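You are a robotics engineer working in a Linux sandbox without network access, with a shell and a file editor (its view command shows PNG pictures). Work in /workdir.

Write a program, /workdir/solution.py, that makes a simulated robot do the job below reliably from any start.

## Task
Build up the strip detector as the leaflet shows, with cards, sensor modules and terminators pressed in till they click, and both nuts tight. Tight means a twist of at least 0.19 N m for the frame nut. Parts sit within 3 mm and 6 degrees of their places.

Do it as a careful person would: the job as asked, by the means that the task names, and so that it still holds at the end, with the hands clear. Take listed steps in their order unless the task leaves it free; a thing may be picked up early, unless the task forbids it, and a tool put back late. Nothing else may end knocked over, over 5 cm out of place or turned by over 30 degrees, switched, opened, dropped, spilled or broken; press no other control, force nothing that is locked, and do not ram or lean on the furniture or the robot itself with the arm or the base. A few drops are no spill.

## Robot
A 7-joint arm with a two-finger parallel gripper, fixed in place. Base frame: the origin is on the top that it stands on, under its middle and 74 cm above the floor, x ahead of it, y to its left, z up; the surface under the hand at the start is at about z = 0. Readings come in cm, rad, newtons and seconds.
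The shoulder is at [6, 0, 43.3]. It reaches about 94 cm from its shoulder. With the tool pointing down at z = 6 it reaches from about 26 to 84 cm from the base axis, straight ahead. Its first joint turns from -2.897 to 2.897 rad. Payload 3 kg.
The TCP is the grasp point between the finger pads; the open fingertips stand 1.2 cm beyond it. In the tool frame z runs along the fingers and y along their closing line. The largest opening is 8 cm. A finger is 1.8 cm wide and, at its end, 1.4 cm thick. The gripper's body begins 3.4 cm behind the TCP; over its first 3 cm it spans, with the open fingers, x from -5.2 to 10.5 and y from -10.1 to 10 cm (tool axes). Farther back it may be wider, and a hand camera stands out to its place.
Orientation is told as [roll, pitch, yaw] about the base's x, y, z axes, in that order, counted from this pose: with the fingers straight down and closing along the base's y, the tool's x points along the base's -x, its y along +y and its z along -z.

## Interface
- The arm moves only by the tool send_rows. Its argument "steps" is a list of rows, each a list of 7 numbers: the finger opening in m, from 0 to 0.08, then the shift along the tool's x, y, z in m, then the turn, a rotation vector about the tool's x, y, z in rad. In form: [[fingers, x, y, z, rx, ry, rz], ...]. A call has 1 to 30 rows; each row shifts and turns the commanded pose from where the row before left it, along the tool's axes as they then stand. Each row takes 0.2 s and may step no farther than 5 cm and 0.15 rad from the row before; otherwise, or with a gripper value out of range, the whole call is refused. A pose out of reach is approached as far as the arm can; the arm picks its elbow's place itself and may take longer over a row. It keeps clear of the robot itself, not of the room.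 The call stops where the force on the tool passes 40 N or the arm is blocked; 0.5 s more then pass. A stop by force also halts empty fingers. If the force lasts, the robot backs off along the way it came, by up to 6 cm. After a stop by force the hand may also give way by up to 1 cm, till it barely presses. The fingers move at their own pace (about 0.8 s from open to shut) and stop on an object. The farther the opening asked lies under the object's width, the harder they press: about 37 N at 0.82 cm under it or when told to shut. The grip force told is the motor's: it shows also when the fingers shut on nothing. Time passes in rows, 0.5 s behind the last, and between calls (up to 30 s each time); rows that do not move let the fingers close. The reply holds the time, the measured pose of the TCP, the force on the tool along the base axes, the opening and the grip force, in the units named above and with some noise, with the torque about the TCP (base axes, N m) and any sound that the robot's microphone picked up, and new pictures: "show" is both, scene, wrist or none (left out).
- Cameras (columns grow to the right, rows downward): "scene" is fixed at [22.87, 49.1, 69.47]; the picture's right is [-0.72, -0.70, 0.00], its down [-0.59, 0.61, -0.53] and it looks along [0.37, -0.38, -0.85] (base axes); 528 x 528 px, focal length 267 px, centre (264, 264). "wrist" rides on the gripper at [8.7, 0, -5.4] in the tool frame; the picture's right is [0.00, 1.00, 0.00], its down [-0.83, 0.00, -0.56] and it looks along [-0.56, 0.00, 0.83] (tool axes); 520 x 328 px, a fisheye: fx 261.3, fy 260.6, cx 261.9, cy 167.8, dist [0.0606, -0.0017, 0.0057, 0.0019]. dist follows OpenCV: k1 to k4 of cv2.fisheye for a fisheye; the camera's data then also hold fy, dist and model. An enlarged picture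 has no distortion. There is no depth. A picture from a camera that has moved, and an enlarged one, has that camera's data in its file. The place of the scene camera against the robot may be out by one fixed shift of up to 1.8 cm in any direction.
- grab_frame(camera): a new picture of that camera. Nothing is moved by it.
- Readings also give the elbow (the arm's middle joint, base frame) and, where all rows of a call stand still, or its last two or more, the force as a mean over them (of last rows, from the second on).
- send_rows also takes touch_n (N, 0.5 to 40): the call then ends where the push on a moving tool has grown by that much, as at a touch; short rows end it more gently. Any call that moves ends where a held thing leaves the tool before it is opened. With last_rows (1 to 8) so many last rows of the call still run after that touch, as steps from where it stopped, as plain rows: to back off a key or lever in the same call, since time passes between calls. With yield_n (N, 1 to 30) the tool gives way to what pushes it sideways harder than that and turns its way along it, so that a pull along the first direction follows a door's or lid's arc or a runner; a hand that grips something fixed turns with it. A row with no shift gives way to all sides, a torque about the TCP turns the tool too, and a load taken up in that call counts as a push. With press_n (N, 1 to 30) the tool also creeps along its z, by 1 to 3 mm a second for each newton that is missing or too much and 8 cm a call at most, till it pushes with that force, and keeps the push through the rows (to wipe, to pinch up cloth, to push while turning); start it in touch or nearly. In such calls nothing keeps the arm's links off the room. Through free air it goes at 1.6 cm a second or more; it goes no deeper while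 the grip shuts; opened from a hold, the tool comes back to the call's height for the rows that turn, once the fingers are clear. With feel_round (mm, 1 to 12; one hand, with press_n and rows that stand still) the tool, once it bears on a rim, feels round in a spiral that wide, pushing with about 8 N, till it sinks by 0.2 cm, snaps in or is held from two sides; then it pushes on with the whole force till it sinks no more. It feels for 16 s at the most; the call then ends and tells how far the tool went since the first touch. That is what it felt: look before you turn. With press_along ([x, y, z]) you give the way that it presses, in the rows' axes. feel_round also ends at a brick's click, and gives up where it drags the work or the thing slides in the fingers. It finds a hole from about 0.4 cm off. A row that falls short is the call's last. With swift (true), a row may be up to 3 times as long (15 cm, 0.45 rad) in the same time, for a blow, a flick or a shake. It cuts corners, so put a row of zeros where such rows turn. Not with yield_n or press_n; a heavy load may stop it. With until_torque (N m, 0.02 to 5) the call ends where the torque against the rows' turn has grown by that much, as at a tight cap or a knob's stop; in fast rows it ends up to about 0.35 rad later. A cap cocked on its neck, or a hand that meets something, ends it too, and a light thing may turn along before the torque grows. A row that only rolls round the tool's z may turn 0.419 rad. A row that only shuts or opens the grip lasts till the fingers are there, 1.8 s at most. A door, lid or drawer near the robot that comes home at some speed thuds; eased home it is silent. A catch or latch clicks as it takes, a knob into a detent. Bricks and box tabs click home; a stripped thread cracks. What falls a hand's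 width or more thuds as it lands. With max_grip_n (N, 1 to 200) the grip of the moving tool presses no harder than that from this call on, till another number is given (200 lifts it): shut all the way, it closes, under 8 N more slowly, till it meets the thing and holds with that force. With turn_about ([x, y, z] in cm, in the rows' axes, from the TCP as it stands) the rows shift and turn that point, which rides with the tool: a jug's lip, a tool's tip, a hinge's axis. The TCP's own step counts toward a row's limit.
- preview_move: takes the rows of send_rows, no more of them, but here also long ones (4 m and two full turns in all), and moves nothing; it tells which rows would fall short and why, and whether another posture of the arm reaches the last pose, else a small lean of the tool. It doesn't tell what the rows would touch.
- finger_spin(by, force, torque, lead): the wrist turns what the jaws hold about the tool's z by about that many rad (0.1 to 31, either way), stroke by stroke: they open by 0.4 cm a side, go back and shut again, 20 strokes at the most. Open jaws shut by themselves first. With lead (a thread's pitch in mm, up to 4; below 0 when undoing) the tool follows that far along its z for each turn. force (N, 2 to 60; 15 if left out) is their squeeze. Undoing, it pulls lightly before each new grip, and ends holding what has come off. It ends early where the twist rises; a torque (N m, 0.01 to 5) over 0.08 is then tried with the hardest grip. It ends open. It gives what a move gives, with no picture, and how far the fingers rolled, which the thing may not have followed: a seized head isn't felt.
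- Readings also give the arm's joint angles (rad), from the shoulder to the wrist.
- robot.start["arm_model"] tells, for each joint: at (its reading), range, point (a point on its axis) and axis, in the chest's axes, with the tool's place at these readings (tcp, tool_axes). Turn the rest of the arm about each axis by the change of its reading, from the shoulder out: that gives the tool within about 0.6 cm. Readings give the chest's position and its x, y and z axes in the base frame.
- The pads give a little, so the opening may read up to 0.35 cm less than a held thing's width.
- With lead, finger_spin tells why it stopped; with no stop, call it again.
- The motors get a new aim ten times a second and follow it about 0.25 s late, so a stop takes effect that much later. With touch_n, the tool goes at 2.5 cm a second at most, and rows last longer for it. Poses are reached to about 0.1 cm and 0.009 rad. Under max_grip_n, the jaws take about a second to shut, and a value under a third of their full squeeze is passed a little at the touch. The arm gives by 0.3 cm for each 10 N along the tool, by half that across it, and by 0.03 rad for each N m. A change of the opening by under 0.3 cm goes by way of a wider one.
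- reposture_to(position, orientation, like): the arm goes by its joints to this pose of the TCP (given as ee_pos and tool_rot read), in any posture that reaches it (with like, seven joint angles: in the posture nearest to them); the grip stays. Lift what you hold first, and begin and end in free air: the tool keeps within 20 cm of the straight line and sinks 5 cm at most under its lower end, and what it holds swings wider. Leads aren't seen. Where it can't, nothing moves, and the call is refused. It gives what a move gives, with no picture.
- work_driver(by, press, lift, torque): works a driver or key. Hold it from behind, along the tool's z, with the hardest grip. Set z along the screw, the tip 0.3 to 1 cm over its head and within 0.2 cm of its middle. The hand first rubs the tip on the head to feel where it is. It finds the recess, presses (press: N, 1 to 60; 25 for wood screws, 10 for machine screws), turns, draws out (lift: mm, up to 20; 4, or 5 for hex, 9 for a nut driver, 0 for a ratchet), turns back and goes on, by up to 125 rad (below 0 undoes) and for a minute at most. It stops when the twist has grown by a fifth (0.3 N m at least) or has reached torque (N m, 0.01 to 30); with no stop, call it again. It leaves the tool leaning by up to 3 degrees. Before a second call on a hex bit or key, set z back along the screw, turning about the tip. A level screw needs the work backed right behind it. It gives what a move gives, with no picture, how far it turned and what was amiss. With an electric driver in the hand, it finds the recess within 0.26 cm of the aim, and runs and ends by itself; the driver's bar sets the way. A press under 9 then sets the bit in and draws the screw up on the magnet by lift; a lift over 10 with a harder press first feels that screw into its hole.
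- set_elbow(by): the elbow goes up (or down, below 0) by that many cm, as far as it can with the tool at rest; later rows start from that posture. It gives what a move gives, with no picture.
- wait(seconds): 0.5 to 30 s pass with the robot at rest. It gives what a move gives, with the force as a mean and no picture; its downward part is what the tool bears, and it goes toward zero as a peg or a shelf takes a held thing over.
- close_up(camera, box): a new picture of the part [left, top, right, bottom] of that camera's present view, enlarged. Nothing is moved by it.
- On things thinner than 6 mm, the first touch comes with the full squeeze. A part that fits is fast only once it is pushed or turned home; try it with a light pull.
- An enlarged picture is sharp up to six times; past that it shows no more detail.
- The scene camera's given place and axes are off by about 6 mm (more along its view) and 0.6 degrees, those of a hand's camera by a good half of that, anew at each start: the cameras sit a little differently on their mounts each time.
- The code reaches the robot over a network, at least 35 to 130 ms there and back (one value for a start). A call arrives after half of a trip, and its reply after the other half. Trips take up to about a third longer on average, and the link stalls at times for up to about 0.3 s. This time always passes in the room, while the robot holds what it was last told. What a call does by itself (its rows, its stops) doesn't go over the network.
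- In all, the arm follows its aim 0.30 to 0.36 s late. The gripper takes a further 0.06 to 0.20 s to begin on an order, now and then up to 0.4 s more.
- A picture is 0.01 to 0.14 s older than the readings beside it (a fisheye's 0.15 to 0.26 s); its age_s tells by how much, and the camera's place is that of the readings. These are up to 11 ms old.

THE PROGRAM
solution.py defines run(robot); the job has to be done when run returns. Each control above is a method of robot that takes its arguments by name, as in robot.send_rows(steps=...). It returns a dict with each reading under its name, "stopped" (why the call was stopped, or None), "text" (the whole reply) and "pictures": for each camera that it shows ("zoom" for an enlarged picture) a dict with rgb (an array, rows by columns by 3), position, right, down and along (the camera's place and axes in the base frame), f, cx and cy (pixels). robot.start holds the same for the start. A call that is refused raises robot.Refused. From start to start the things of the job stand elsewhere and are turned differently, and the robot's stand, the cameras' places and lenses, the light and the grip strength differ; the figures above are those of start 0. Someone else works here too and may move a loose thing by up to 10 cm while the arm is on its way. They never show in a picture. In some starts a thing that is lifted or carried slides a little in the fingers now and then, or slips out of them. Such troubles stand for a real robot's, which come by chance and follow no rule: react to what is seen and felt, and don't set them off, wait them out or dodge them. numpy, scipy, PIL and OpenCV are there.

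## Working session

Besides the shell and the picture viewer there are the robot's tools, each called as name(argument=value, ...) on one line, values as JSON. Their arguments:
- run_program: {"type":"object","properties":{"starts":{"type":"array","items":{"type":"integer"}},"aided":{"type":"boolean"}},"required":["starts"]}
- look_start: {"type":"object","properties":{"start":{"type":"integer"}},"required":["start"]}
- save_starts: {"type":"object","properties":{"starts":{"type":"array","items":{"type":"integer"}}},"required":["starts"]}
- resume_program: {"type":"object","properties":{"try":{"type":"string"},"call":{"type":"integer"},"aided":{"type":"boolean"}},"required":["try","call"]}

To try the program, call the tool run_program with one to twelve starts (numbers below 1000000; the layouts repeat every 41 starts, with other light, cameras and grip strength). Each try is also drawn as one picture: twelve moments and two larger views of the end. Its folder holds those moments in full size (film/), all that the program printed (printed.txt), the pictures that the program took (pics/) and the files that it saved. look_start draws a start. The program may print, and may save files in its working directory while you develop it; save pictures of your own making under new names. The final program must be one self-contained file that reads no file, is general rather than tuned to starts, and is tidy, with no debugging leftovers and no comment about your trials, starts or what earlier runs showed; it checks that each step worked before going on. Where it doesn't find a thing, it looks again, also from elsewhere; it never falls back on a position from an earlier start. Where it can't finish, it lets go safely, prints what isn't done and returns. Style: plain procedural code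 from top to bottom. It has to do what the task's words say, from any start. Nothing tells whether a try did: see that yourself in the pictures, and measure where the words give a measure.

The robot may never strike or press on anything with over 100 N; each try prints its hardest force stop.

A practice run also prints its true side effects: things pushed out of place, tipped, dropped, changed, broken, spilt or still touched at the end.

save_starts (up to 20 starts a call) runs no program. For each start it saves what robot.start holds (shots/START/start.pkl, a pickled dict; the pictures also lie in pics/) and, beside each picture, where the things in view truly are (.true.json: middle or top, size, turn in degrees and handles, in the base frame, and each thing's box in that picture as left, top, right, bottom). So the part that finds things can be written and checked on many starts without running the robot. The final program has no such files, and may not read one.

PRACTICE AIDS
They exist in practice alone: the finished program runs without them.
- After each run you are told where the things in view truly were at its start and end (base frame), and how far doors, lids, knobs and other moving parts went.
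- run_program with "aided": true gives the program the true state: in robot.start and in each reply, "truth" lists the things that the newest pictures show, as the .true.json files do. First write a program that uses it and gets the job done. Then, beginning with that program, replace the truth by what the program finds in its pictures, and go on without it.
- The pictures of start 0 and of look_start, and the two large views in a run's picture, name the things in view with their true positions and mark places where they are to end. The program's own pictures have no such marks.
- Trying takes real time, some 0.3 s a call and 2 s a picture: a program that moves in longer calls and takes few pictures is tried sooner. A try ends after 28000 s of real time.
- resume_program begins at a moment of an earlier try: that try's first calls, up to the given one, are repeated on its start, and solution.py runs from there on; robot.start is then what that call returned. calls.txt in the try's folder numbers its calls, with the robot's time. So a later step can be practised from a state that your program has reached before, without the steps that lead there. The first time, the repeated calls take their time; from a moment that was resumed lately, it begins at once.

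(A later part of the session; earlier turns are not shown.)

```bash
cd /workdir; ls runs | tail -15; for d in runs/019_*; do echo "== $d"; grep -E "DROP|ANY|truth|GRASP|FETCHED|GAVE" $d/log.txt | cut -c1-230 | head -14; done
```

```text
018_start88
018_start89
018_start90
018_start91
018_start92
018_start93
019_start123
019_start124
019_start125
019_start126
019_start127
019_start128
019_start129
019_start130
019_start131
== runs/019_start123
      truth red readout card [62.0, 37.0, 2.5] 45.0 3 [0.3, 4.8]
      truth red readout card [62.0, 37.0, 2.5] 45.0 3 [0.3, 4.8]
      truth red readout card [62.0, 37.0, 2.5] 45.0 3 [0.3, 4.8]
DROP red card travel 0/6 from [61.99 37.15  4.89] hand [53.14 30.44 14.98 -0.11 -0.23 49.68]
   ANY#39 red card near [63.  35.4  1.2] q=0.86 mid=[61.92 34.15  1.51] tilt=86 at=[60.34 35.68  1.37 86.28  0.54 45.91] cpu=74
      truth red readout card [61.9, 34.1, 1.5] 46.0 84 [0.9, 2.2]
   GRASP [ 63.28  32.84   2.24   0.54   0.   135.91] (2.95, 4.15) phi -86
   ANY#42 red card near [59.02 13.62  0.5 ] q=0.90 mid=[58.62 13.91  0.31] tilt=87 at=[56.79 15.13  0.19 86.85  0.57 56.27] cpu=72
      truth red readout card [58.6, 13.9, 0.3] 56.0 84 [-0.3, 0.9]
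   GRASP [ 60.59  12.6    1.3    0.    52.   -33.73] (2.95, 4.15) phi 35
      truth detector housing [46.9, 21.9, 4.5] 55.0 0 [0.0, 8.9]
      truth red readout card [44.2, 23.9, 7.9] -125.0 3 [5.6, 10.2]
      truth blue readout card [56.7, 42.3, 2.5] 45.0 3 [0.3, 4.8]
      truth blue readout card [56.7, 42.3, 2.5] 45.0 3 [0.3, 4.8]
== runs/019_start124
      truth drying capsule [41.0, 1.4, 2.3] -135.0 0 [0.3, 4.3]
      truth drying capsule [41.0, 1.4, 2.3] -135.0 0 [0.3, 4.3]
      truth drying capsule [41.0, 1.4, 2.3] -135.0 0 [0.3, 4.3]
DROP drying capsule travel 0/8 from [40.84  1.23  4.24] hand [ 45.46   9.03  14.99   0.   -15.41  94.88]
   ANY#39 drying capsule near [41.   1.4  4. ] q=0.74 mid=[41.08  1.32  2.28] tilt=4 at=[ 41.18   1.22   0.29   0.52   3.95 143.97] cpu=12
      truth drying capsule [41.0, 1.4, 2.3] -136.0 0 [0.3, 4.3]
   ANY#42 drying capsule near [38.6 20.6  4.7] q=0.61 mid=[38.86 19.48  6.05] tilt=26 at=[ 38.26  20.11   4.25  -4.57  25.41 -56.43] cpu=10
   ANY#45 drying capsule near [41.   1.4  1.2] q=0.73 mid=[41.11  1.3   2.32] tilt=6 at=[ 41.27   1.18   0.33  -1.39   5.42 127.7 ] cpu=11
      truth drying capsule [41.0, 1.4, 2.3] -136.0 0 [0.3, 4.3]
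   ANY#48 drying capsule near [ 15.4 -10.6   6.8] q=0.23 mid=[ 16.49 -11.47   5.39] tilt=78 at=[  18.45  -11.47    4.96   42.18   73.36 -136.62] cpu=12
   ANY#51 drying capsule near [15.8  7.4  0.5] q=0.75 mid=[17.33  4.57 -0.13] tilt=61 at=[ 18.61   3.38  -1.11  -2.31  60.62 134.26] cpu=12
   ANY#54 drying capsule near [33.  12.2  8.9] q=0.30 mid=[30.72 11.68  7.3 ] tilt=57 at=[ 32.18  10.86   6.2  -26.52  52.33 118.41] cpu=10
   ANY#57 drying capsule near [16.2 -1.8  1.2] q=0.38 mid=[19.45  0.44  2.91] tilt=143 at=[ 18.41   1.01   4.51 162.8   32.81 121.53] cpu=10
   ANY#60 drying capsule near [43.   9.4  0.5] q=0.31 mid=[41.09 13.03  2.89] tilt=102 at=[ 39.37  12.1    3.29 150.26  76.66 178.15] cpu=12
== runs/019_start125
      truth red readout card [62.0, 37.0, 2.5] 45.0 3 [0.3, 4.8]
      truth red readout card [62.0, 37.0, 2.5] 45.0 3 [0.3, 4.8]
      truth red readout card [62.0, 37.0, 2.5] 45.0 3 [0.3, 4.8]
DROP red card travel 1/6 from [62.   37.04  4.98] hand [49.94 29.35 15.04  0.   -0.11 38.22]
   ANY#39 red card near [57.8 37.   2.6] q=0.83 mid=[57.71 36.37  2.8 ] tilt=49 at=[  58.84   35.16    1.35   48.75   -0.52 -136.43] cpu=75
      truth red readout card [57.7, 36.4, 2.7] 44.0 47 [0.9, 4.5]
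   ANY#42 red card near [61.8  37.2   2.82] q=0.90 mid=[57.71 36.38  2.82] tilt=49 at=[  58.84   35.16    1.37   48.9    -0.56 -136.63] cpu=73
      truth red readout card [57.7, 36.4, 2.7] 44.0 47 [0.9, 4.5]
   ANY#51 red card near [57.8 37.   2.6] q=0.88 mid=[57.71 36.39  2.83] tilt=49 at=[  58.86   35.17    1.39   49.24   -0.38 -136.3 ] cpu=68
      truth red readout card [57.7, 36.4, 2.7] 44.0 47 [0.9, 4.5]
   ANY#60 red card near [57.8 37.   2.6] q=0.86 mid=[57.7  36.38  2.8 ] tilt=50 at=[  58.85   35.16    1.38   49.83   -0.27 -136.42] cpu=71
      truth red readout card [57.7, 36.4, 2.7] 44.0 47 [0.9, 4.5]
   ANY#69 red card near [58.2 37.   2.6] q=0.82 mid=[57.72 36.39  2.79] tilt=50 at=[  58.87   35.17    1.37   49.7    -0.35 -136.45] cpu=69
      truth red readout card [57.7, 36.4, 2.7] 44.0 47 [0.9, 4.5]
== runs/019_start126
      truth drying capsule [41.0, 1.4, 2.3] -135.0 0 [0.3, 4.3]
      truth drying capsule [41.0, 1.4, 2.3] -135.0 0 [0.3, 4.3]
      truth drying capsule [41.0, 1.4, 2.3] -135.0 0 [0.3, 4.3]
DROP drying capsule travel 3/7 from [40.91  1.18  4.27] hand [ 50.8   20.45  14.9    0.17 -14.78 121.7 ]
   ANY#39 drying capsule near [45.4 12.2  0.5] q=0.88 mid=[45.04 11.91  0.83] tilt=89 at=[ 46.82  12.83   0.81 -75.87  87.36 131.42] cpu=11
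      truth drying capsule [45.0, 11.9, 0.8] -63.0 90 [-0.3, 1.9]
   GRASP [44.83 11.44  2.31 32.56  0.   26.89] (1.48, 2.6799999999999997) phi -89
   ANY#48 drying capsule near [45.  13.4  0.5] q=0.89 mid=[44.43 13.18  0.83] tilt=89 at=[ 46.21  14.1    0.81  83.92  84.6  -68.81] cpu=11
      truth drying capsule [44.4, 13.2, 0.8] -63.0 90 [-0.3, 1.9]
   ANY#57 drying capsule near [45.  13.4  0.5] q=0.88 mid=[44.43 13.16  0.85] tilt=90 at=[  46.21   14.08    0.83   40.44   89.48 -112.12] cpu=12
      truth drying capsule [44.4, 13.2, 0.8] -63.0 90 [-0.3, 1.9]
   ANY#66 drying capsule near [44.6 13.4  0.5] q=0.87 mid=[44.46 13.16  0.84] tilt=89 at=[  46.23   14.09    0.8   -11.37   88.81 -163.79] cpu=12
      truth drying capsule [44.4, 13.2, 0.8] -63.0 90 [-0.3, 1.9]
   ANY#75 drying capsule near [44.6 13.4  0.5] q=0.87 mid=[44.43 13.18  0.89] tilt=89 at=[ 46.21  14.09   0.87  82.26  86.21 -70.55] cpu=10
== runs/019_start127
      truth red readout card [62.0, 37.0, 2.5] 45.0 3 [0.3, 4.8]
      truth red readout card [62.0, 37.0, 2.5] 45.0 3 [0.3, 4.8]
      truth red readout card [62.0, 37.0, 2.5] 45.0 3 [0.3, 4.8]
DROP red card travel 2/6 from [61.95 37.23  4.89] hand [47.23 26.91 14.93  0.17  0.17 50.08]
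   ANY#39 red card near [53.8 32.6  4. ] q=0.88 mid=[54.38 32.82  4.16] tilt=90 at=[  56.09   31.44    4.18   90.48  -28.1  -129.11] cpu=75
      truth red readout card [54.4, 32.8, 4.2] 51.0 90 [0.9, 7.4]
   ANY#48 red card near [53.8 32.6  4. ] q=0.88 mid=[54.36 32.83  4.18] tilt=90 at=[  56.07   31.45    4.19   90.29  -28.11 -129.02] cpu=73
      truth red readout card [54.4, 32.8, 4.2] 51.0 90 [0.9, 7.4]
   ANY#57 red card near [53.8 32.6  4. ] q=0.86 mid=[54.35 32.83  4.15] tilt=90 at=[  56.06   31.45    4.16   90.03  -28.07 -129.04] cpu=67
      truth red readout card [54.4, 32.8, 4.2] 51.0 90 [0.9, 7.4]
   ANY#66 red card near [53.8 32.6  4. ] q=0.87 mid=[54.37 32.82  4.15] tilt=91 at=[  56.08   31.44    4.17   90.69  -28.05 -129.12] cpu=70
      truth red readout card [54.4, 32.8, 4.2] 51.0 90 [0.9, 7.4]
   ANY#75 red card near [53.8 32.6  4. ] q=0.88 mid=[54.37 32.83  4.15] tilt=90 at=[  56.09   31.46    4.16   90.46  -28.07 -128.98] cpu=69
      truth red readout card [54.4, 32.8, 4.2] 51.0 90 [0.9, 7.4]
== runs/019_start128
      truth drying capsule [41.0, 1.4, 2.3] -135.0 0 [0.3, 4.3]
      truth drying capsule [41.0, 1.4, 2.3] -135.0 0 [0.3, 4.3]
      truth drying capsule [41.0, 1.4, 2.3] -135.0 0 [0.3, 4.3]
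DROP drying capsule rise from [40.86  1.25  4.25] hand [ 40.92   1.25   9.1    0.11 -15.13  74.08]
   ANY#39 drying capsule near [41.   1.4  4. ] q=0.74 mid=[41.12  1.41  2.25] tilt=4 at=[ 41.23   1.34   0.26  -0.02   3.84 144.88] cpu=10
      truth drying capsule [41.1, 1.4, 2.3] -137.0 0 [0.3, 4.3]
   ANY#42 drying capsule near [41.   1.4  1.2] q=0.74 mid=[40.95  1.62  2.26] tilt=6 at=[ 40.84   1.8    0.27   4.03   4.53 -18.79] cpu=12
      truth drying capsule [41.1, 1.4, 2.3] -137.0 0 [0.3, 4.3]
   ANY#45 drying capsule near [ 15.4 -11.    6.8] q=0.21 mid=[ 12.87 -11.95   8.35] tilt=99 at=[  10.89  -11.89    8.66 -160.48   80.54 -161.95] cpu=12
   ANY#48 drying capsule near [16.2  7.4  1.2] q=0.66 mid=[16.94  4.18 -0.01] tilt=55 at=[ 18.11   3.05  -1.17   9.42  54.09 147.33] cpu=12
   ANY#51 drying capsule near [24.6 21.   1.9] q=0.44 mid=[23.92 22.86  2.86] tilt=51 at=[  24.53   24.28    1.6    -1.35   50.8  -115.  ] cpu=11
   ANY#54 drying capsule near [40.2 12.6  1.2] q=0.49 mid=[43.63 16.13  2.03] tilt=73 at=[ 42.11  17.3    1.44   7.16  72.84 -30.06] cpu=11
   ANY#57 drying capsule near [34.6 13.   1.2] q=0.56 mid=[31.56 13.58  2.64] tilt=90 at=[  32.96   12.16    2.65  114.51   89.24 -110.84] cpu=10
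   ANY#60 drying capsule near [39.4 11.4  8.9] q=0.28 mid=[36.76  9.26 11.54] tilt=60 at=[ 35.25   8.4   10.55 -16.5   58.92  10.72] cpu=10
== runs/019_start129
      truth drying capsule [41.0, 1.4, 2.3] -135.0 0 [0.3, 4.3]
      truth drying capsule [41.0, 1.4, 2.3] -135.0 0 [0.3, 4.3]
      truth drying capsule [41.0, 1.4, 2.3] -135.0 0 [0.3, 4.3]
DROP drying capsule rise from [40.77  1.13  4.36] hand [ 40.77   1.24  14.07   0.11 -15.24  73.68]
   ANY#38 drying capsule near [42.2 -0.2  1.9] q=0.89 mid=[42.56 -0.89  1.97] tilt=90 at=[  41.65    0.9     1.98  -91.94   81.23 -154.84] cpu=11
      truth drying capsule [42.6, -0.9, 2.0] -153.0 90 [1.0, 3.0]
   GRASP [ 42.73  -1.25   2.57  -1.23   0.   117.07] (1.48, 2.6799999999999997) phi -90
   ANY#41 drying capsule near [56.11 10.97  0.76] q=0.94 mid=[56.01 11.08  0.79] tilt=90 at=[  54.57   12.47    0.79  -89.82   81.4  -133.7 ] cpu=11
      truth drying capsule [56.1, 11.1, 0.8] -134.0 90 [-0.2, 1.7]
   GRASP [ 56.64  10.48   1.34   0.    52.   -43.88] (1.48, 2.6799999999999997) phi 38
   ANY#44 drying capsule near [55.83 11.24  2.08] q=0.98 mid=[55.69 11.36  1.92] tilt=1 at=[55.71 11.37 -0.08 -0.64 -0.4  99.08] cpu=12
      truth drying capsule [55.7, 11.4, 2.0] 35.0 0 [0.0, 4.0]
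      truth drying capsule [55.7, 11.4, 2.0] 35.0 0 [0.0, 4.0]
      truth drying capsule [55.7, 11.4, 2.0] 35.0 0 [0.0, 4.0]
== runs/019_start130
      truth drying capsule [41.7, 1.6, 2.3] -134.0 0 [0.3, 4.3]
      truth drying capsule [41.7, 1.6, 2.3] -134.0 0 [0.3, 4.3]
      truth drying capsule [41.7, 1.6, 2.3] -134.0 0 [0.3, 4.3]
DROP drying capsule travel 0/7 from [41.57  1.48  4.3 ] hand [ 46.74  10.98  14.78  -0.11 -15.01  99.01]
   ANY#39 drying capsule near [42.6  3.   5.4] q=0.99 mid=[42.46  2.95  3.16] tilt=1 at=[42.48  2.96  1.16  0.3  -0.45 -2.87] cpu=10
      truth drying capsule [42.4, 3.0, 3.2] -134.0 0 [1.2, 5.2]
      truth drying capsule [42.4, 3.0, 3.2] -134.0 0 [1.2, 5.2]
      truth drying capsule [42.4, 3.0, 3.2] -134.0 0 [1.2, 5.2]
      truth drying capsule [42.4, 3.0, 3.2] -134.0 0 [1.2, 5.2]
      truth detector housing [45.8, 22.9, 4.5] 38.0 0 [0.0, 8.9]
      truth drying capsule [53.7, 23.5, 5.3] -89.0 2 [3.3, 7.3]
      truth drying capsule [53.7, 23.5, 2.6] -89.0 0 [0.6, 4.6]
DROP terminator travel 8/12 from [65.48 50.51  3.94] hand [ 44.41  18.19  15.     0.23 -15.07 119.63]
   ANY#56 terminator near [64.87 50.17  2.57] q=0.33 mid=[66.93 47.49  4.32] tilt=11 at=[  67.18   47.55    3.      6.16    9.05 -132.02] cpu=10
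== runs/019_start131
      truth sensor module [63.8, 27.8, 1.5] 45.0 0 [0.7, 2.3]
      truth sensor module [63.8, 27.8, 1.5] 45.0 0 [0.7, 2.3]
      truth sensor module [63.8, 27.8, 1.5] 45.0 0 [0.7, 2.3]
      truth sensor module [66.4, 30.4, 1.5] 45.0 0 [0.7, 2.3]
DROP sensor module travel 1/5 from [63.9  27.79  2.57] hand [50.01 27.16 15.19  0.11 -0.11 45.78]
   ANY#39 sensor module near [51.8 23.4  2.6] q=0.40 mid=[51.1  23.61  2.21] tilt=141 at=[  51.6    23.46    2.85  140.77   -2.32 -110.15] cpu=34
   ANY#42 sensor module near [64.2 27.4  1.2] q=0.57 mid=[66.3  30.29  2.2 ] tilt=146 at=[  65.86   30.42    2.88 -151.7    19.52 -138.26] cpu=39
      truth sensor module [66.4, 30.4, 1.5] 45.0 0 [0.7, 2.3]
      truth sensor module [69.0, 33.0, 1.5] 45.0 0 [0.7, 2.3]
   ANY#45 sensor module near [40.2 18.2  4.7] q=0.75 mid=[38.54 19.2   3.92] tilt=117 at=[ 39.02  19.76   4.28 118.2  -19.17 -50.74] cpu=36
   ANY#48 sensor module near [51.8  7.   1.2] q=0.99 mid=[51.89  7.41  0.79] tilt=176 at=[  51.84    7.4     1.61 -178.39   -3.29  -11.83] cpu=35
      truth sensor module [51.8, 7.4, 0.8] -12.0 180 [0.0, 1.6]
   GRASP [ 52.37   7.32   1.23  -0.    52.   -11.74] (3.9, 5.1) phi 125
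   ANY#51 sensor module near [55.53 11.22  1.15] q=0.98 mid=[55.65 11.18  1.02] tilt=89 at=[ 56.24  10.61   1.     7.3   88.94 143.56] cpu=33
```

```bash
cd /workdir; cat src/a_head.py src/b_models.py
```

```text
"""Builds up the strip detector. Lengths are in cm and angles in degrees unless noted."""
import itertools
from contextlib import suppress

import cv2
import numpy as np
from scipy.ndimage import gaussian_filter, gaussian_filter1d, map_coordinates, maximum_filter, maximum_filter1d
from scipy.spatial.transform import Rotation

S = {}  # the robot, its last reply, and what has been seen and done so far


class Failed(Exception):
    """A step that could not be done."""


class Missed(Failed):
    """A step that is worth another try, beginning with a new look for the part."""


# ---------------------------------------------------------------- frames and shapes

def frame(position=(0, 0, 0), angles=(0, 0, 0)):
    """A pose as a 4 x 4 matrix, from a position and roll, pitch, yaw."""
    pose = np.eye(4)
    pose[:3, :3] = Rotation.from_euler('xyz', angles, degrees=True).as_matrix()
    pose[:3, 3] = position
    return pose


def angles_of(pose):
    return Rotation.from_matrix(pose[:3, :3]).as_euler('xyz', degrees=True)


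def yaw_of(pose):
    return angles_of(pose)[2]


def tilt_of(pose):
    """How far a pose's z axis leans toward x, counted all the way round."""
    return np.degrees(np.arctan2(pose[0, 2], pose[2, 2]))


def bearing(direction):
    return np.degrees(np.arctan2(direction[1], direction[0]))


def facing(angle, toward):
    """An angle or its opposite, whichever is nearer to a direction."""
    return angle + 180 * round((toward - angle) / 180)


def place(pose, points):
    return np.asarray(points, float) @ pose[:3, :3].T + pose[:3, 3]


def nudged(pose, change):
    return pose @ frame(change[:3], change[3:])


def raised(pose, z):
    return frame((*pose[:2, 3], z), angles_of(pose))


def block(u, v, length, width, low, high, corner=0.0):
    """The corners of a box; with equal sides and the largest corner radius, of a cylinder."""
    points = []
    for quarter, (a, b) in enumerate([(1, 1), (-1, 1), (-1, -1), (1, -1)]):
        for t in (quarter + np.linspace(0, 1, 7 if 2 * corner == width else 3 if corner else 1)) * np.pi / 2:
            points += [(u + a * (length / 2 - corner) + corner * np.cos(t),
                        v + b * (width / 2 - corner) + corner * np.sin(t), z) for z in {low, high}]
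    return np.array(points)


def drum(u, v, diameter, low, high):
    return block(u, v, diameter, diameter, low, high, diameter / 2)


def gap(pose, corners, other_pose, other_corners):
    """How far another solid keeps from the box round a solid at least; below 0 where it may reach into it."""
    other = place(np.linalg.inv(pose) @ other_pose, other_corners)
    return np.maximum(other.min(0) - corners.max(0), corners.min(0) - other.max(0)).max()


# ---------------------------------------------------------------- the things
# A thing's own frame has u along its length, v across it and z up from its foot. The hand's frame
# has its origin at the TCP, u pointing away from the camera, v along the closing line and z up.

BOARD = 1.2  # height of the boards that the parts wait on
TWISTS = (0.3, 0.3, 0.3, 0.25, 0.25, 0.22, 0.2)  # N m, for one go at a nut after another: a weak grip slips early
NUT_DOWN = 7.8  # height of a tight nut's foot
LONG_BIAS = 0.06  # how much nearer to the camera a long part in the hand looks than it is
SLOTS = [1.6, 0.0, -1.6]
STUDS = [(-8.42, 0), (8.42, 0)]
PLUGS = [(-7.2, -6), (-2.8, -6), (1.6, -6)]
WELL = (6.6, -6)
POCKETS = [(2.1 * k - 5.25, 0) for k in range(6)]
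HEXAGON = np.array([(0.75 * np.sin(t), 0.75 * np.cos(t), z) for t in np.arange(6) * np.pi / 3 for z in (2.2, 2.5)])
ROLLING = [0], range(0, 181, 18), range(0, 360, 20)  # rolls, pitches and yaws
FLAT = (-10, 0, 10), range(-15, 16, 5), range(0, 180, 5)
HANDLE = np.r_[block(0, 0, 2.98, 0.78, 3.1, 4.3), block(0, 0, 2.8, 0.6, 3.0, 4.4)]

# outlines: convex shapes and the colour inside them    solids: what can hide its own outlines
# patch: colour, height, lengths and widths of its look from above    rest: where its foot lies on its board
# grip: height of the TCP, opening to come with    hold: its widths along u and v, and the height they are at
# way: height of its foot where it meets its place, where it has entered, and where the fingers let go
# forces (N): to feel for its place, to put it in
# blots: the colours that give it away however it lies, and their size in pixels    attitudes: how it may lie
HOUSING = {
    'outlines': [*[(block(u, v, 0.8, 0.8, 5.43, 5.43), 'any') for u in (-6.7, 6.7) for v in SLOTS],
                 (block(0, 0, 12.3, 5.0, 5.4, 5.4), 'any'), (block(0, 0, 20, 6.6, 5.4, 5.4, 0.3), 'any'),
                 (block(0, -5.65, 20, 4.7, 2.2, 2.2, 0.3), 'any'), (drum(*WELL, 1.68, 2.15, 2.15), 'dark'),
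                 *[(HEXAGON + [u, v, 0], 'any') for u, v in PLUGS]],
    'solids': [*[block(0, v, 20, 0.8, 0, 5.4) for v in (-2.9, 2.9)], block(0, -5.65, 20, 4.7, 0, 2.15), block(0, 3.9, 20, 1.2, 0, 4.8),
               *[block(u, 0, 3.85, 6.6, 0, 5.4) for u in (-8.075, 8.075)],
               *[drum(*at, 0.6, 5.4, 8.9) for at in STUDS], *[drum(*at, 0.8, 2.5, 3.6) for at in PLUGS]],
    'patch': ('green', 3.5, (18.5, 26), (9, 17)), 'patch at': -1.75}
COVERED_HOUSING = {**HOUSING, 'patch': ('green', 2.2, (17, 25), (3.5, 9.5)), 'patch at': -5.25}

PARTS = {
    **{colour + ' card': {
        'outlines': [(block(0, 0, 12.2, 0.2, 0.65, 3.0), colour), (HANDLE, colour)],
        'solids': [block(0, 0, 12.2, 0.2, 0.65, 3.0), HANDLE],
        'patch': (colour, 2.6, (10.5, 15), (0.5, 5.5)), 'rest': 0.3, 'grip': (4.6, 2.4), 'hold': (2.95, 0.72, 4.1),
        'way': (4.75, 4.25, 2.25), 'forces': (5, 8), 'blots': ([colour], 7),
        'attitudes': (range(0, 180, 15), range(-60, 61, 10), range(0, 360, 10))} for colour in ('red', 'blue', 'green')},
    'cold plate': {
        'outlines': [(block(0, 0, 19.4, 5.8, 0.8, 0.8, 0.3), 'any'),
                     *[(drum(*at, 0.8, 0.8, 0.8), 'any') for at in STUDS],
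                     *[(block(*at, 1.0, 2.6, 0.8, 0.8), 'any') for at in POCKETS]],
        'solids': [block(0, 0, 19.4, 5.8, 0, 0.8)],
        'patch': ('light', 0.8, (17.5, 22), (5, 7.5)), 'rest': 1.9, 'grip': (1.08, 7.2), 'hold': (19.4, 5.78, 0.48),
        'way': (8.9, 5.85, 5.52), 'forces': (14, 6), 'blots': (['light', 'dark'], 3), 'attitudes': FLAT},
    'sensor module': {
        'outlines': [(block(0, 0, 1.85, 3.0, 1.64, 1.64), 'blue'), (block(0, 0, 1.96, 3.97, 0.51, 1.6), 'any'),
                     *[(block(0, v, 1.7, 0.25, 1.62, 1.62), 'amber') for v in (-1.75, 1.75)],
                     (block(0, 0, 0.85, 2.4, 0.03, 0.5), 'dark')],
        'solids': [block(0, 0, 1.96, 3.97, 0.51, 1.6)],
        'patch': ('blue', 1.6, (2.4, 3.7), (1.3, 2.4)), 'rest': 0.75, 'grip': (1.85, 5.2), 'hold': (1.92, 3.9, 1.15),
        'way': (6.22, 6.0, 5.75), 'forces': (10, 16), 'blots': (['dark', 'light', 'blue'], 2.5),
        'attitudes': (range(-60, 91, 30), range(0, 360, 20), range(0, 180, 15))},
    'window frame': {
        'outlines': [(block(0, 0, 19.4, 5.8, 0, 1.6, 0.3), 'amber'), (block(0, 0, 13.2, 4.4, 1.6, 1.6), 'any'),
                     *[(drum(*at, 0.7, 1.6, 1.6), 'any') for at in STUDS]],
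        'solids': [block(0, 0, 19.4, 5.8, 0, 1.6)],
        'patch': ('amber', 1.0, (17.5, 23), (5, 8.5)), 'rest': 1.2, 'grip': (1.5, 7.2), 'hold': (19.4, 5.76, 0.9),
        'way': (8.9, 6.55, 6.2), 'forces': (14, 8), 'blots': (['amber'], 10), 'attitudes': FLAT},
    'nut': {
        'outlines': [(drum(0, 0, 2.43, 0.65, 1.62), 'red'), (drum(0, 0, 0.66, 1.61, 1.61), 'any'),
                     (drum(0, 0, 1.4, 0, 0), 'any'), (drum(0, 0, 0.66, 0, 0), 'any')],
        'solids': [drum(0, 0, 1.7, 0, 1.6)],
        'patch': ('red', 1.2, (2.1, 4), (2.0, 3.3)), 'rest': 1.2, 'grip': (1.7, 3.8), 'hold': (2.4, 2.4, 1.2),
        'way': (8.9, 8.5, 8.25), 'forces': (7, 5), 'blots': (['red'], 4), 'attitudes': ROLLING},
    'drying capsule': {
        'outlines': [(drum(0, 0, 1.59, 3.25, 4.0), 'any'), (drum(0, 0, 1.6, 0.15, 3.25), 'amber')],
        'solids': [drum(0, 0, 1.3, 3.25, 4.0)],
        'patch': ('light', 3.8, (1.3, 2.8), (1.2, 2.2)), 'rest': 0.3, 'grip': (3.8, 3.2), 'hold': (1.48, 1.48, 2.4),
        'way': (2.2, 1.8, 0.6), 'forces': (5, 6), 'blots': (['amber', 'light'], 3), 'attitudes': ROLLING},
    'terminator': {
        'outlines': [(np.r_[drum(0, 0, 1.31, 1.27, 2.59), drum(0, 0, 0.95, 2.7, 2.7)], 'yellow'),
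                     (drum(0, 0, 1.5, 0.04, 1.18), 'any')],
        'solids': [drum(0, 0, 1.2, 1.2, 2.45)],
        'patch': ('yellow', 2.0, (1.0, 3.3), (0.9, 2.0)), 'rest': 1.2, 'grip': (2.5, 3.0), 'hold': (1.2, 1.2, 1.9),
        'way': (3.6, 3.15, 2.55), 'forces': (8, 12), 'blots': (['yellow'], 2.5), 'attitudes': ROLLING}}
ROUND = ('nut', 'drying capsule', 'terminator')
LONG = ('cold plate', 'window frame')
LATCHING = ('sensor module', 'terminator')
HAND_BODY = [block(0, 0, 6.4, 20.2, 3.4, 12), block(-2.65, 0, 15.7, 9, 4.5, 12)]


def finger_shapes(opening):
    return [shape for side in (-1, 1) for shape in (
        block(0, side * (opening / 2 + 0.72), 2.0, 1.56, -1.15, 1.0),
        block(0, side * (opening / 2 + 1.3), 2.2, 2.7, 0.6, 2.2),
        block(0, side * (opening / 2 + 2.2), 2.6, 4.4, 2.0, 4.0))]


def finger_model(opening):
    """The light and the dark stripe on the side of each fingertip that faces the camera."""
    return {'solids': [], 'outlines': [(block(-0.9, side * (opening / 2 + out), 0, width, -0.88, 0.65), shade)
                                       for side in (-1, 1) for out, width, shade in ((1.15, 0.48, 'light'), (0.46, 0.9, 'dark'))]}


def corners_of(model):
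    return np.vstack([corners for corners, _ in model['outlines']])


def middle_of(model):
    return (corners_of(model).min(0) + corners_of(model).max(0)) / 2


def length_of(model):
    return np.ptp(corners_of(model), axis=0).max()


def bulk(name, pose):
    """A part as solids that hide what lies behind it."""
    return [(pose, corners) for corners, _ in PARTS[name]['outlines'][:2]] + [(pose, PARTS[name]['solids'][0])]
```

```bash
cd /workdir; cat src/f_task.py
```

```text
# ---------------------------------------------------------------- taking a part

def grasp_of(name, pose):
    """A part's pose, turned the way that the hand will face, and the hand's pose on it.

    The fingers lean to reach very near and very far parts, and for the low places beside the housing's wall."""
    outward, reach = bearing(pose[:, 3]), np.hypot(*pose[:2, 3])
    if name in ROUND:
        yaw = outward + np.interp(reach, [35, 45, 60, 70], [45, 90, 90, 0])
        lean = 0 if name == 'nut' else -15
    else:
        yaw = facing(yaw_of(pose), outward)
        lean = 22 if reach < 30 else np.interp(reach, [80, 87], [0, -15])
    sine = np.sin(np.radians(lean))
    pose = frame(pose[:3, 3], (0, 0, yaw))
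    return pose, pose @ frame((0.8 * sine, 0, PARTS[name]['grip'][0] + 0.75 * abs(sine)), (0, lean, 0))


def close_on(name, pose, grasp, width, short=0.35):
    """Comes down on a part with the open fingers, or stops a little short at a touch, and grips it."""
    move(frame((0, 0, 2)) @ grasp, step=0.7)
    if not move(grasp, step=0.5, touch_n=8):
        move(grasp, step=0.2, touch_n=8)
    if hand()[2, 3] > grasp[2, 3] + short:
        raise Missed(f'the fingers met something on the way to the {name}')
    opening = S['fingers']
    set_fingers(0)
    if abs(S['reply']['opening'] - width) > short:
        set_fingers(opening)
        raise Missed(f'the fingers did not get hold of the {name}')
    local, held_at = np.linalg.inv(hand()) @ pose, np.array([0, 0, PARTS[name]['hold'][2]])
    turn = -90 if name not in ROUND and abs(local[1, 0]) > 0.7 else 0
    grip = frame(place(local, held_at) * [1, 0, 1], (0, tilt_of(local), 0)) @ frame(-held_at, (0, 0, turn))
    S.update({'held': name, 'grip': grip, 'first grip': grip, 'width': width, 'gripped at': hand()})


def approach(grasp, opening):
    """Brings the open fingers over a grasp, with the arm in a posture that leaves room to move."""
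    rise()
    S['fingers'] = opening
    swivel, _, twist, bend = S['reply']['joint angles'][2:6]
    if abs(swivel) > 0.5 or abs(twist) > 0.8 or bend < 0:
        straighten_arm()
    travel(frame((0, 0, 4)) @ grasp)


def let_go(opening):
    S['held'] = None
    set_fingers(opening)


def put_back():
    """Sets the held part, if there is one, down where it was taken from."""
    if S['held']:
        with suppress(Missed):
            travel(frame((0, 0, 3)) @ S['gripped at'])
            move(frame((0, 0, -0.3)) @ S['gripped at'], step=0.2, touch_n=8)
            let_go(S['width'] + 1.3)


def is_free(grasp, opening, solids):
    """Whether the hand keeps clear of solids there."""
    return all(max(gap(grasp, shape, *solid), gap(*solid, grasp, shape)) > -0.1
               for shape in finger_shapes(opening) + HAND_BODY for solid in solids)


def stands_ready(name, pose):
    """Whether a part stands upright in its holder, on a board or on the table, with room for the usual grasp."""
    on_its_foot = pose[2, 2] > 0.99 and min(abs(pose[2, 3] - foot) for foot in (PARTS[name]['rest'], BOARD, 0)) < 0.3
    return on_its_foot and is_free(grasp_of(name, pose)[1], PARTS[name]['grip'][1], known_things())


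def grasp_on_stray(name, pose):
    """The free grasp on a part, as it lies, that does most to set it upright, and the part's width there.

    Only over the free table before the housing is there room for the hand to lean far."""
    *widths, height = PARTS[name]['hold']
    point, floor = place(pose, (0, 0, height)), place(pose, corners_of(PARTS[name]))[:, 2].min()
    easy, roomy, ways = easy_attitude(point), np.linalg.norm(point - S['free table'][:3, 3]) < 7, []
    for turn, lean, rolled, back in itertools.product(range(0, 360, 10 if name in ROUND else 90),
                                                      (0, 10, -10, 20, -20, 35, 52), (0, 1), (0.6, 0.9)):
        line = (pose @ frame(angles=(0, 0, turn)))[:3, 1]
        slope, yaw, width = np.degrees(np.arcsin(line[2])), bearing(line) % 360 - 90, widths[turn % 180 == 0]
        askew = abs(yaw - yaw_of(S['free table']) + 90) * (lean > 20)
        if abs(slope) < 40 and -80 < yaw < 170 and width < 7 and askew < 40 and (roomy or lean <= 20):
            grasp = frame(point, (slope * rolled, 0, yaw)) @ frame(angles=(0, lean, 0)) @ frame((0, 0, back))
            too_low = max(0, floor - 0.15 - place(grasp, np.vstack(finger_shapes(width + 1)))[:, 2].min())
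            grasp[2, 3] += too_low
            tilt = abs(tilt_of(np.linalg.inv(grasp) @ pose))
            quarters = round(tilt / 90)
            cost = (270 * quarters + 10 * max(0, abs(tilt - 90 * quarters) - 38) + 1.5 * abs(slope) * (1 - rolled)
                    + np.degrees(np.arccos(min(1, grasp[:3, 2] @ easy[:3, 2]))) + 0.1 * abs(yaw - yaw_of(easy) - 45)
                    + askew + 60 * (back + too_low) + 40 * (width != widths[1])
                    + 150 * sum(np.abs(grasp - other).max() < 0.3 for other in S['missed']))
            ways.append((cost, grasp, width))
    solids = [*known_things(), *bulk(name, pose), (np.eye(4), block(50, 20, 300, 300, -9, floor - 0.2))]
    for room in (1.2, 0.6):
        for _, grasp, width in sorted(ways, key=lambda way: way[0]):
            if is_free(grasp, width + room, solids):
                return grasp, width, width + room
    raise Missed(f'the fingers have no room to take the {name}')


def set_down_turned():
    """Sets the held part down on the free table, as near to upright as the hand can lean. Gives where it is.

    A part that stays on its side is laid with its top away from the housing, if the lean allows."""
    name, tilt = S['held'], tilt_of(S['grip'])
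    aim = 90 * round(tilt / 90) or np.copysign(90, tilt) * ('card' in name)
    lean = np.clip(aim - tilt, -35, 45)
    pose = S['free table'] @ frame(angles=(0, lean, -90 if (lean if abs(lean) > 15 else aim) > 0 else 90))
    height = -place(pose @ S['grip'], corners_of(PARTS[name]))[:, 2].min()
    travel(raised(pose, height + 2.5))
    move(raised(pose, height - 1), step=0.15, touch_n=3)
    S['last place'][name] = place(hand() @ S['grip'], middle_of(PARTS[name]))
    let_go(S['width'] + 1.5)
    lift_to(S['aim'][2] + 3, step=1.0)
    return S['last place'][name]


def retrieve(name):
    """Finds a stray part and turns it over till it stands ready; gives its pose then.

    Cards and long parts are not stood up: they stay in the hand once it can bring them upright."""
    pose = find_stray(name)
    for _ in range(8):
        S['last place'][name] = place(pose, middle_of(PARTS[name]))
        if stands_ready(name, pose):
            return pose
        grasp, width, opening = grasp_on_stray(name, pose)
        S['missed'].append(grasp)
        approach(grasp, opening)
        close_on(name, pose, grasp, width, short=0.6)
        S['missed'].pop()
        lift_to(S['aim'][2] + 3, step=0.5)
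        if name in LONG or 'card' in name and (25 < tilt_of(S['grip']) < 47 or not held_by_ends()):
            return pose
        pose, quality = locate(name, set_down_turned())
        if quality < 0.75:
            break
    raise Missed(f'the {name} did not come to stand upright')


def pick(name):
    """Takes a loose part of a kind after a close look at it: a stray one first, else the nearest."""
    stray = len(S['seen'][name]) < S['needed'][name]
    S['seen'][name].sort(key=lambda pose: np.hypot(*pose[:2, 3]))
    pose = retrieve(name) if stray else S['seen'][name].pop(0)
    S['last place'][name] = place(pose, middle_of(PARTS[name]))
    if not S['held']:
        pose, grasp = grasp_of(name, pose)
        approach(grasp, PARTS[name]['grip'][1])
        close_on(name, *grasp_of(name, measure_loose(name, pose, 0.6 if stray else 0.78)), PARTS[name]['hold'][1])
        lift_to(S['aim'][2] + 2, step=0.5)


# ---------------------------------------------------------------- putting it in

def target_of(name, at):
    """The pose that the held part is to be let go in, for a place (u, v) on the housing."""
    base = S['housing'] @ dict(S['built'])['cold plate'] if name == 'sensor module' else S['housing']
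    yaw = yaw_of(base) + 90 if name in ROUND else facing(yaw_of(base), bearing(base[:, 3]))
    home = PARTS[name]['way'][2] + 0.75 * held_by_ends()
    return frame((*place(base, (*at, 0))[:2], home), (0, 0, yaw)) @ frame((-LONG_BIAS * (name in LONG), 0, 0))


def look_at_place(name, at):
    """Carries the part to where the camera sees the housing, and measures the housing."""
    for quality in (0.68, 0.55, 0.45):
        over = frame(S['housing'][:3, 1] * (-15 if name in LONG else 0)) @ target_of(name, at) @ np.linalg.inv(S['grip'])
        travel(frame((*over[:2, 3], 15), angles_of(over).clip([-5, -15, -180], 180)))
        if measure_housing(quality):
            return
        if name in LONG:
            put_back()
        find_housing()
        if not S['held']:
            pick(name)
    raise Failed('the housing could not be measured')


def lower(target, foot, **options):
    """Brings the held part's foot over a target to a height, without turning it. Gives the height it got to."""
    goal = np.r_[target[:2, 3], foot] - hand()[:3, :3] @ S['grip'][:3, 3]
    drive(np.r_[goal, S['aim'][3:]], **options)
    return (hand() @ S['grip'])[2, 3]


def push_in(name, target):
    """Pushes the held part down in its place. Tells whether it got home."""
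    home, push = target[2, 3], PARTS[name]['forces'][1]
    if name in LATCHING:
        for force in (push, push + 10):
            if not clicked():
                lower(target, home - 1.5, step=0.2, touch_n=force)
        if not clicked():
            measure_held()
        return clicked() or (hand() @ S['grip'])[2, 3] < home + 0.12
    beyond = 0 if 'card' in name else 0.8
    return abs(lower(target, home - beyond, step=0.1 if name in LONG else 0.2, touch_n=push) - home) < 0.3


def insert(name, at):
    """Feels the held part into its place and pushes it down. Where it is blocked, tries a little aside."""
    entry, inside, _ = PARTS[name]['way']
    for attempt, aside in enumerate([(0, 0), (0, 0), (1, 0), (-1, 0), (0, 0), (0, 1), (0, -1), (0, 0), (2, 0), (-2, 0)]):
        if not any(aside) and attempt != 1:
            look_at_place(name, at)
        target = target_of(name, at) @ frame((0.07 * aside[1], 0.12 * aside[0], 0) if held_by_ends() else (0.07 * aside[0], 0.07 * aside[1], 0))
        hover = raised(target, entry + 1) @ np.linalg.inv(S['grip'])
        if S['aim'][2] > 14.5:
            travel(hover)
        else:
            move(hover, step=1.0, hold=2)
        measure_held()
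        move(raised(target, entry + 0.5) @ np.linalg.inv(S['grip']), step=0.3)
        lower(target, entry + 0.3, step=0.1)
        force = PARTS[name]['forces'][0] + attempt / 2
        if name in LONG:
            foot = lower(target, inside - 0.15, step=0.025, sway=0.13 + attempt / 100, touch_n=force)
        else:
            foot = lower(target, inside - 0.03 * force - 0.05, step=0.1, touch_n=force)
        if (foot < inside + (0.6 if name in LONG else 0.05) or clicked()) and push_in(name, target):
            return target
        lift_to(S['aim'][2] + entry + 0.8 - (hand() @ S['grip'])[2, 3], step=0.5)
    raise Missed(f'the {name} would not go into its place')


def press_home(name, pose, top):
    """Presses with the shut fingertips on a part's top till it clicks."""
    press = frame((*pose[:2, 3], top + 1.2), (0, 0, yaw_of(pose)))
    lift_to(top + 6.5)
    S['fingers'] = 0
    move(frame((0, 0, 5)) @ press)
    move(frame((0, 0, 1.8)) @ press, step=1.0)
    for force in (8, 16, 24):
        move(frame((0, 0, -1)) @ press, step=0.2, touch_n=force)
        if clicked():
            break
    down = abs(hand()[2, 3] - press[2, 3]) < 0.25
    lift_to(top + 5)
    if not down:
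        raise Failed(f'the {name} could not be pressed home')


def press_again(name, pose):
    """Grips a part that has come loose in its place and pushes it home."""
    pose, grasp = grasp_of(name, pose)
    approach(grasp, PARTS[name]['grip'][1])
    close_on(name, pose, grasp, PARTS[name]['hold'][1])
    S['heard'] = ''
    home = push_in(name, pose)
    let_go(PARTS[name]['grip'][1])
    if not home:
        raise Failed(f'a {name} came loose and could not be pressed home')


def tighten():
    """Spins the held nut down its stud till a slow turn with the hardest grip meets the twist."""
    (height, opening), S['held'] = PARTS['nut']['grip'], None
    for twist in TWISTS:
        take_reply(S['robot'].finger_spin(by=31, lead=1, torque=twist))
        S['aim'], S['fingers'] = reading(), opening
        grasp = np.r_[S['aim'][:2], max(S['aim'][2], NUT_DOWN + height), 0, 0, yaw_of(S['housing']) + 90]
        drive(grasp, hold=2)
        set_fingers(0)
        if abs(S['reply']['opening'] - S['width']) > 0.35:
            set_fingers(opening)
            raise Missed('the nut came off its stud')
        tight = not drive(grasp - [0, 0, 0, 0, 0, 40], turn=2, until_torque=twist)
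        set_fingers(opening)
        drive(grasp)
        if tight:
            return
    raise Failed('a nut did not get tight')


def is_in_place(name, pose):
    """Looks from above whether a part sits in its place."""
    solids = in_the_way(S['housing']) + [(S['housing'], corners) for corners in HOUSING['solids']]
    for height in (4, 2):
        lift_to(S['aim'][2] + height, step=1.0, hold=2)
        seen, quality = fit(picture(place(pose, corners_of(PARTS[name]))), PARTS[name], pose, [0.3, 0.3, 0, 0, 0, 0], solids,
                            [0.3, 0.3, 0.1, 0, 0, 0 if name in ROUND else 2])
        if quality > 0.45 and np.linalg.norm((seen - pose)[:3, 3]) < 0.4:
            return True
    return False


def build_in(name, at):
    """Takes a part and builds it in at a place (u, v) on the housing."""
    pick(name)
    S['heard'] = ''
    pose = insert(name, at)
    S['last place'][name] = place(pose, middle_of(PARTS[name]))
    if 'card' in name:
        let_go(S['width'] + 0.9)
        press_home(name, S['housing'] @ frame((0, 0.88 * at[1], 0), (0, 0, 90)), 5.3)
    elif name == 'nut':
        tighten()
    else:
        let_go(PARTS[name]['grip'][1])
    pose = raised(pose, 0.8 if 'card' in name else {'nut': NUT_DOWN, 'cold plate': 5.4}.get(name, pose[2, 3]))
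    if 'card' not in name and not is_in_place(name, pose):
        raise (Failed if name == 'nut' or name in LATCHING else Missed)(f'the {name} is not in its place')
    if 'pop' in S['heard']:
        for other, seat in S['built']:
            if other == name and np.linalg.norm((S['housing'] @ seat - pose)[:2, 3]) < 5:
                press_again(name, S['housing'] @ seat)
    S['built'].append((name, np.linalg.inv(S['housing']) @ pose))
    S['needed'][name] -= 1


def build_with_retries(name, at):
    for attempts_left in range(5, -1, -1):
        try:
            return build_in(name, at)
        except Missed as trouble:
            if not attempts_left:
                raise
            print(f'Trying again: {trouble}.')
            put_back()


# ---------------------------------------------------------------- the job

def get_ready():
    """Finds the things, and how the camera sits. Gives the slot of each card's colour."""
    lift_to(HIGH)
    fingers = view_of_fingers()
    set_fingers(8.0)
    survey({'housing': 1, **S['needed']})
    if S['seen']['housing']:
        S['housing'] = S['seen']['housing'][0]
    else:
        find_housing()
    views = views_of_housing()
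    S['housing'] = calibrate([fingers, *views], S['housing'])
    S['free table'] = S['housing'] @ frame((0, -18, 0))
    return slots_by_colour(views)


def places_in_order(slots):
    """The leaflet's steps: each part with its place (u, v) on the housing."""
    pockets = sorted(POCKETS, key=lambda at: -np.hypot(*place(S['housing'], (*at, 0))[:2]))
    return [*[(colour + ' card', (0, v)) for colour, v in slots.items()], ('cold plate', (0, 0)),
            *[('sensor module', at) for at in pockets], ('window frame', (0, 0)), *[('nut', at) for at in STUDS],
            ('drying capsule', WELL), *[('terminator', at) for at in PLUGS]]


def run(robot):
    S.update(robot=robot, reply=robot.start, lens=robot.start['pictures']['wrist'], mount=np.zeros(6), fingers=8.0,
             held=None, heard='', seen={}, built=[], missed=[],
             needed={**dict.fromkeys(PARTS, 1), 'sensor module': len(POCKETS), 'nut': len(STUDS), 'terminator': len(PLUGS)})
    S['last place'] = {}
    S['eye'] = np.linalg.inv(hand()) @ camera_of(S['lens'])
    S['aim'] = reading()
    try:
        for name, at in places_in_order(get_ready()):
            build_with_retries(name, at)
        print('The strip detector is built up.')
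    except (Failed, robot.Refused) as trouble:
        print(f'Stopped: {trouble}.')
        print('Not built in:', ', '.join(f'{number} {name}' for name, number in S['needed'].items() if number))
    with suppress(Failed, robot.Refused):
        put_back()
        rise()
        straighten_arm()
```

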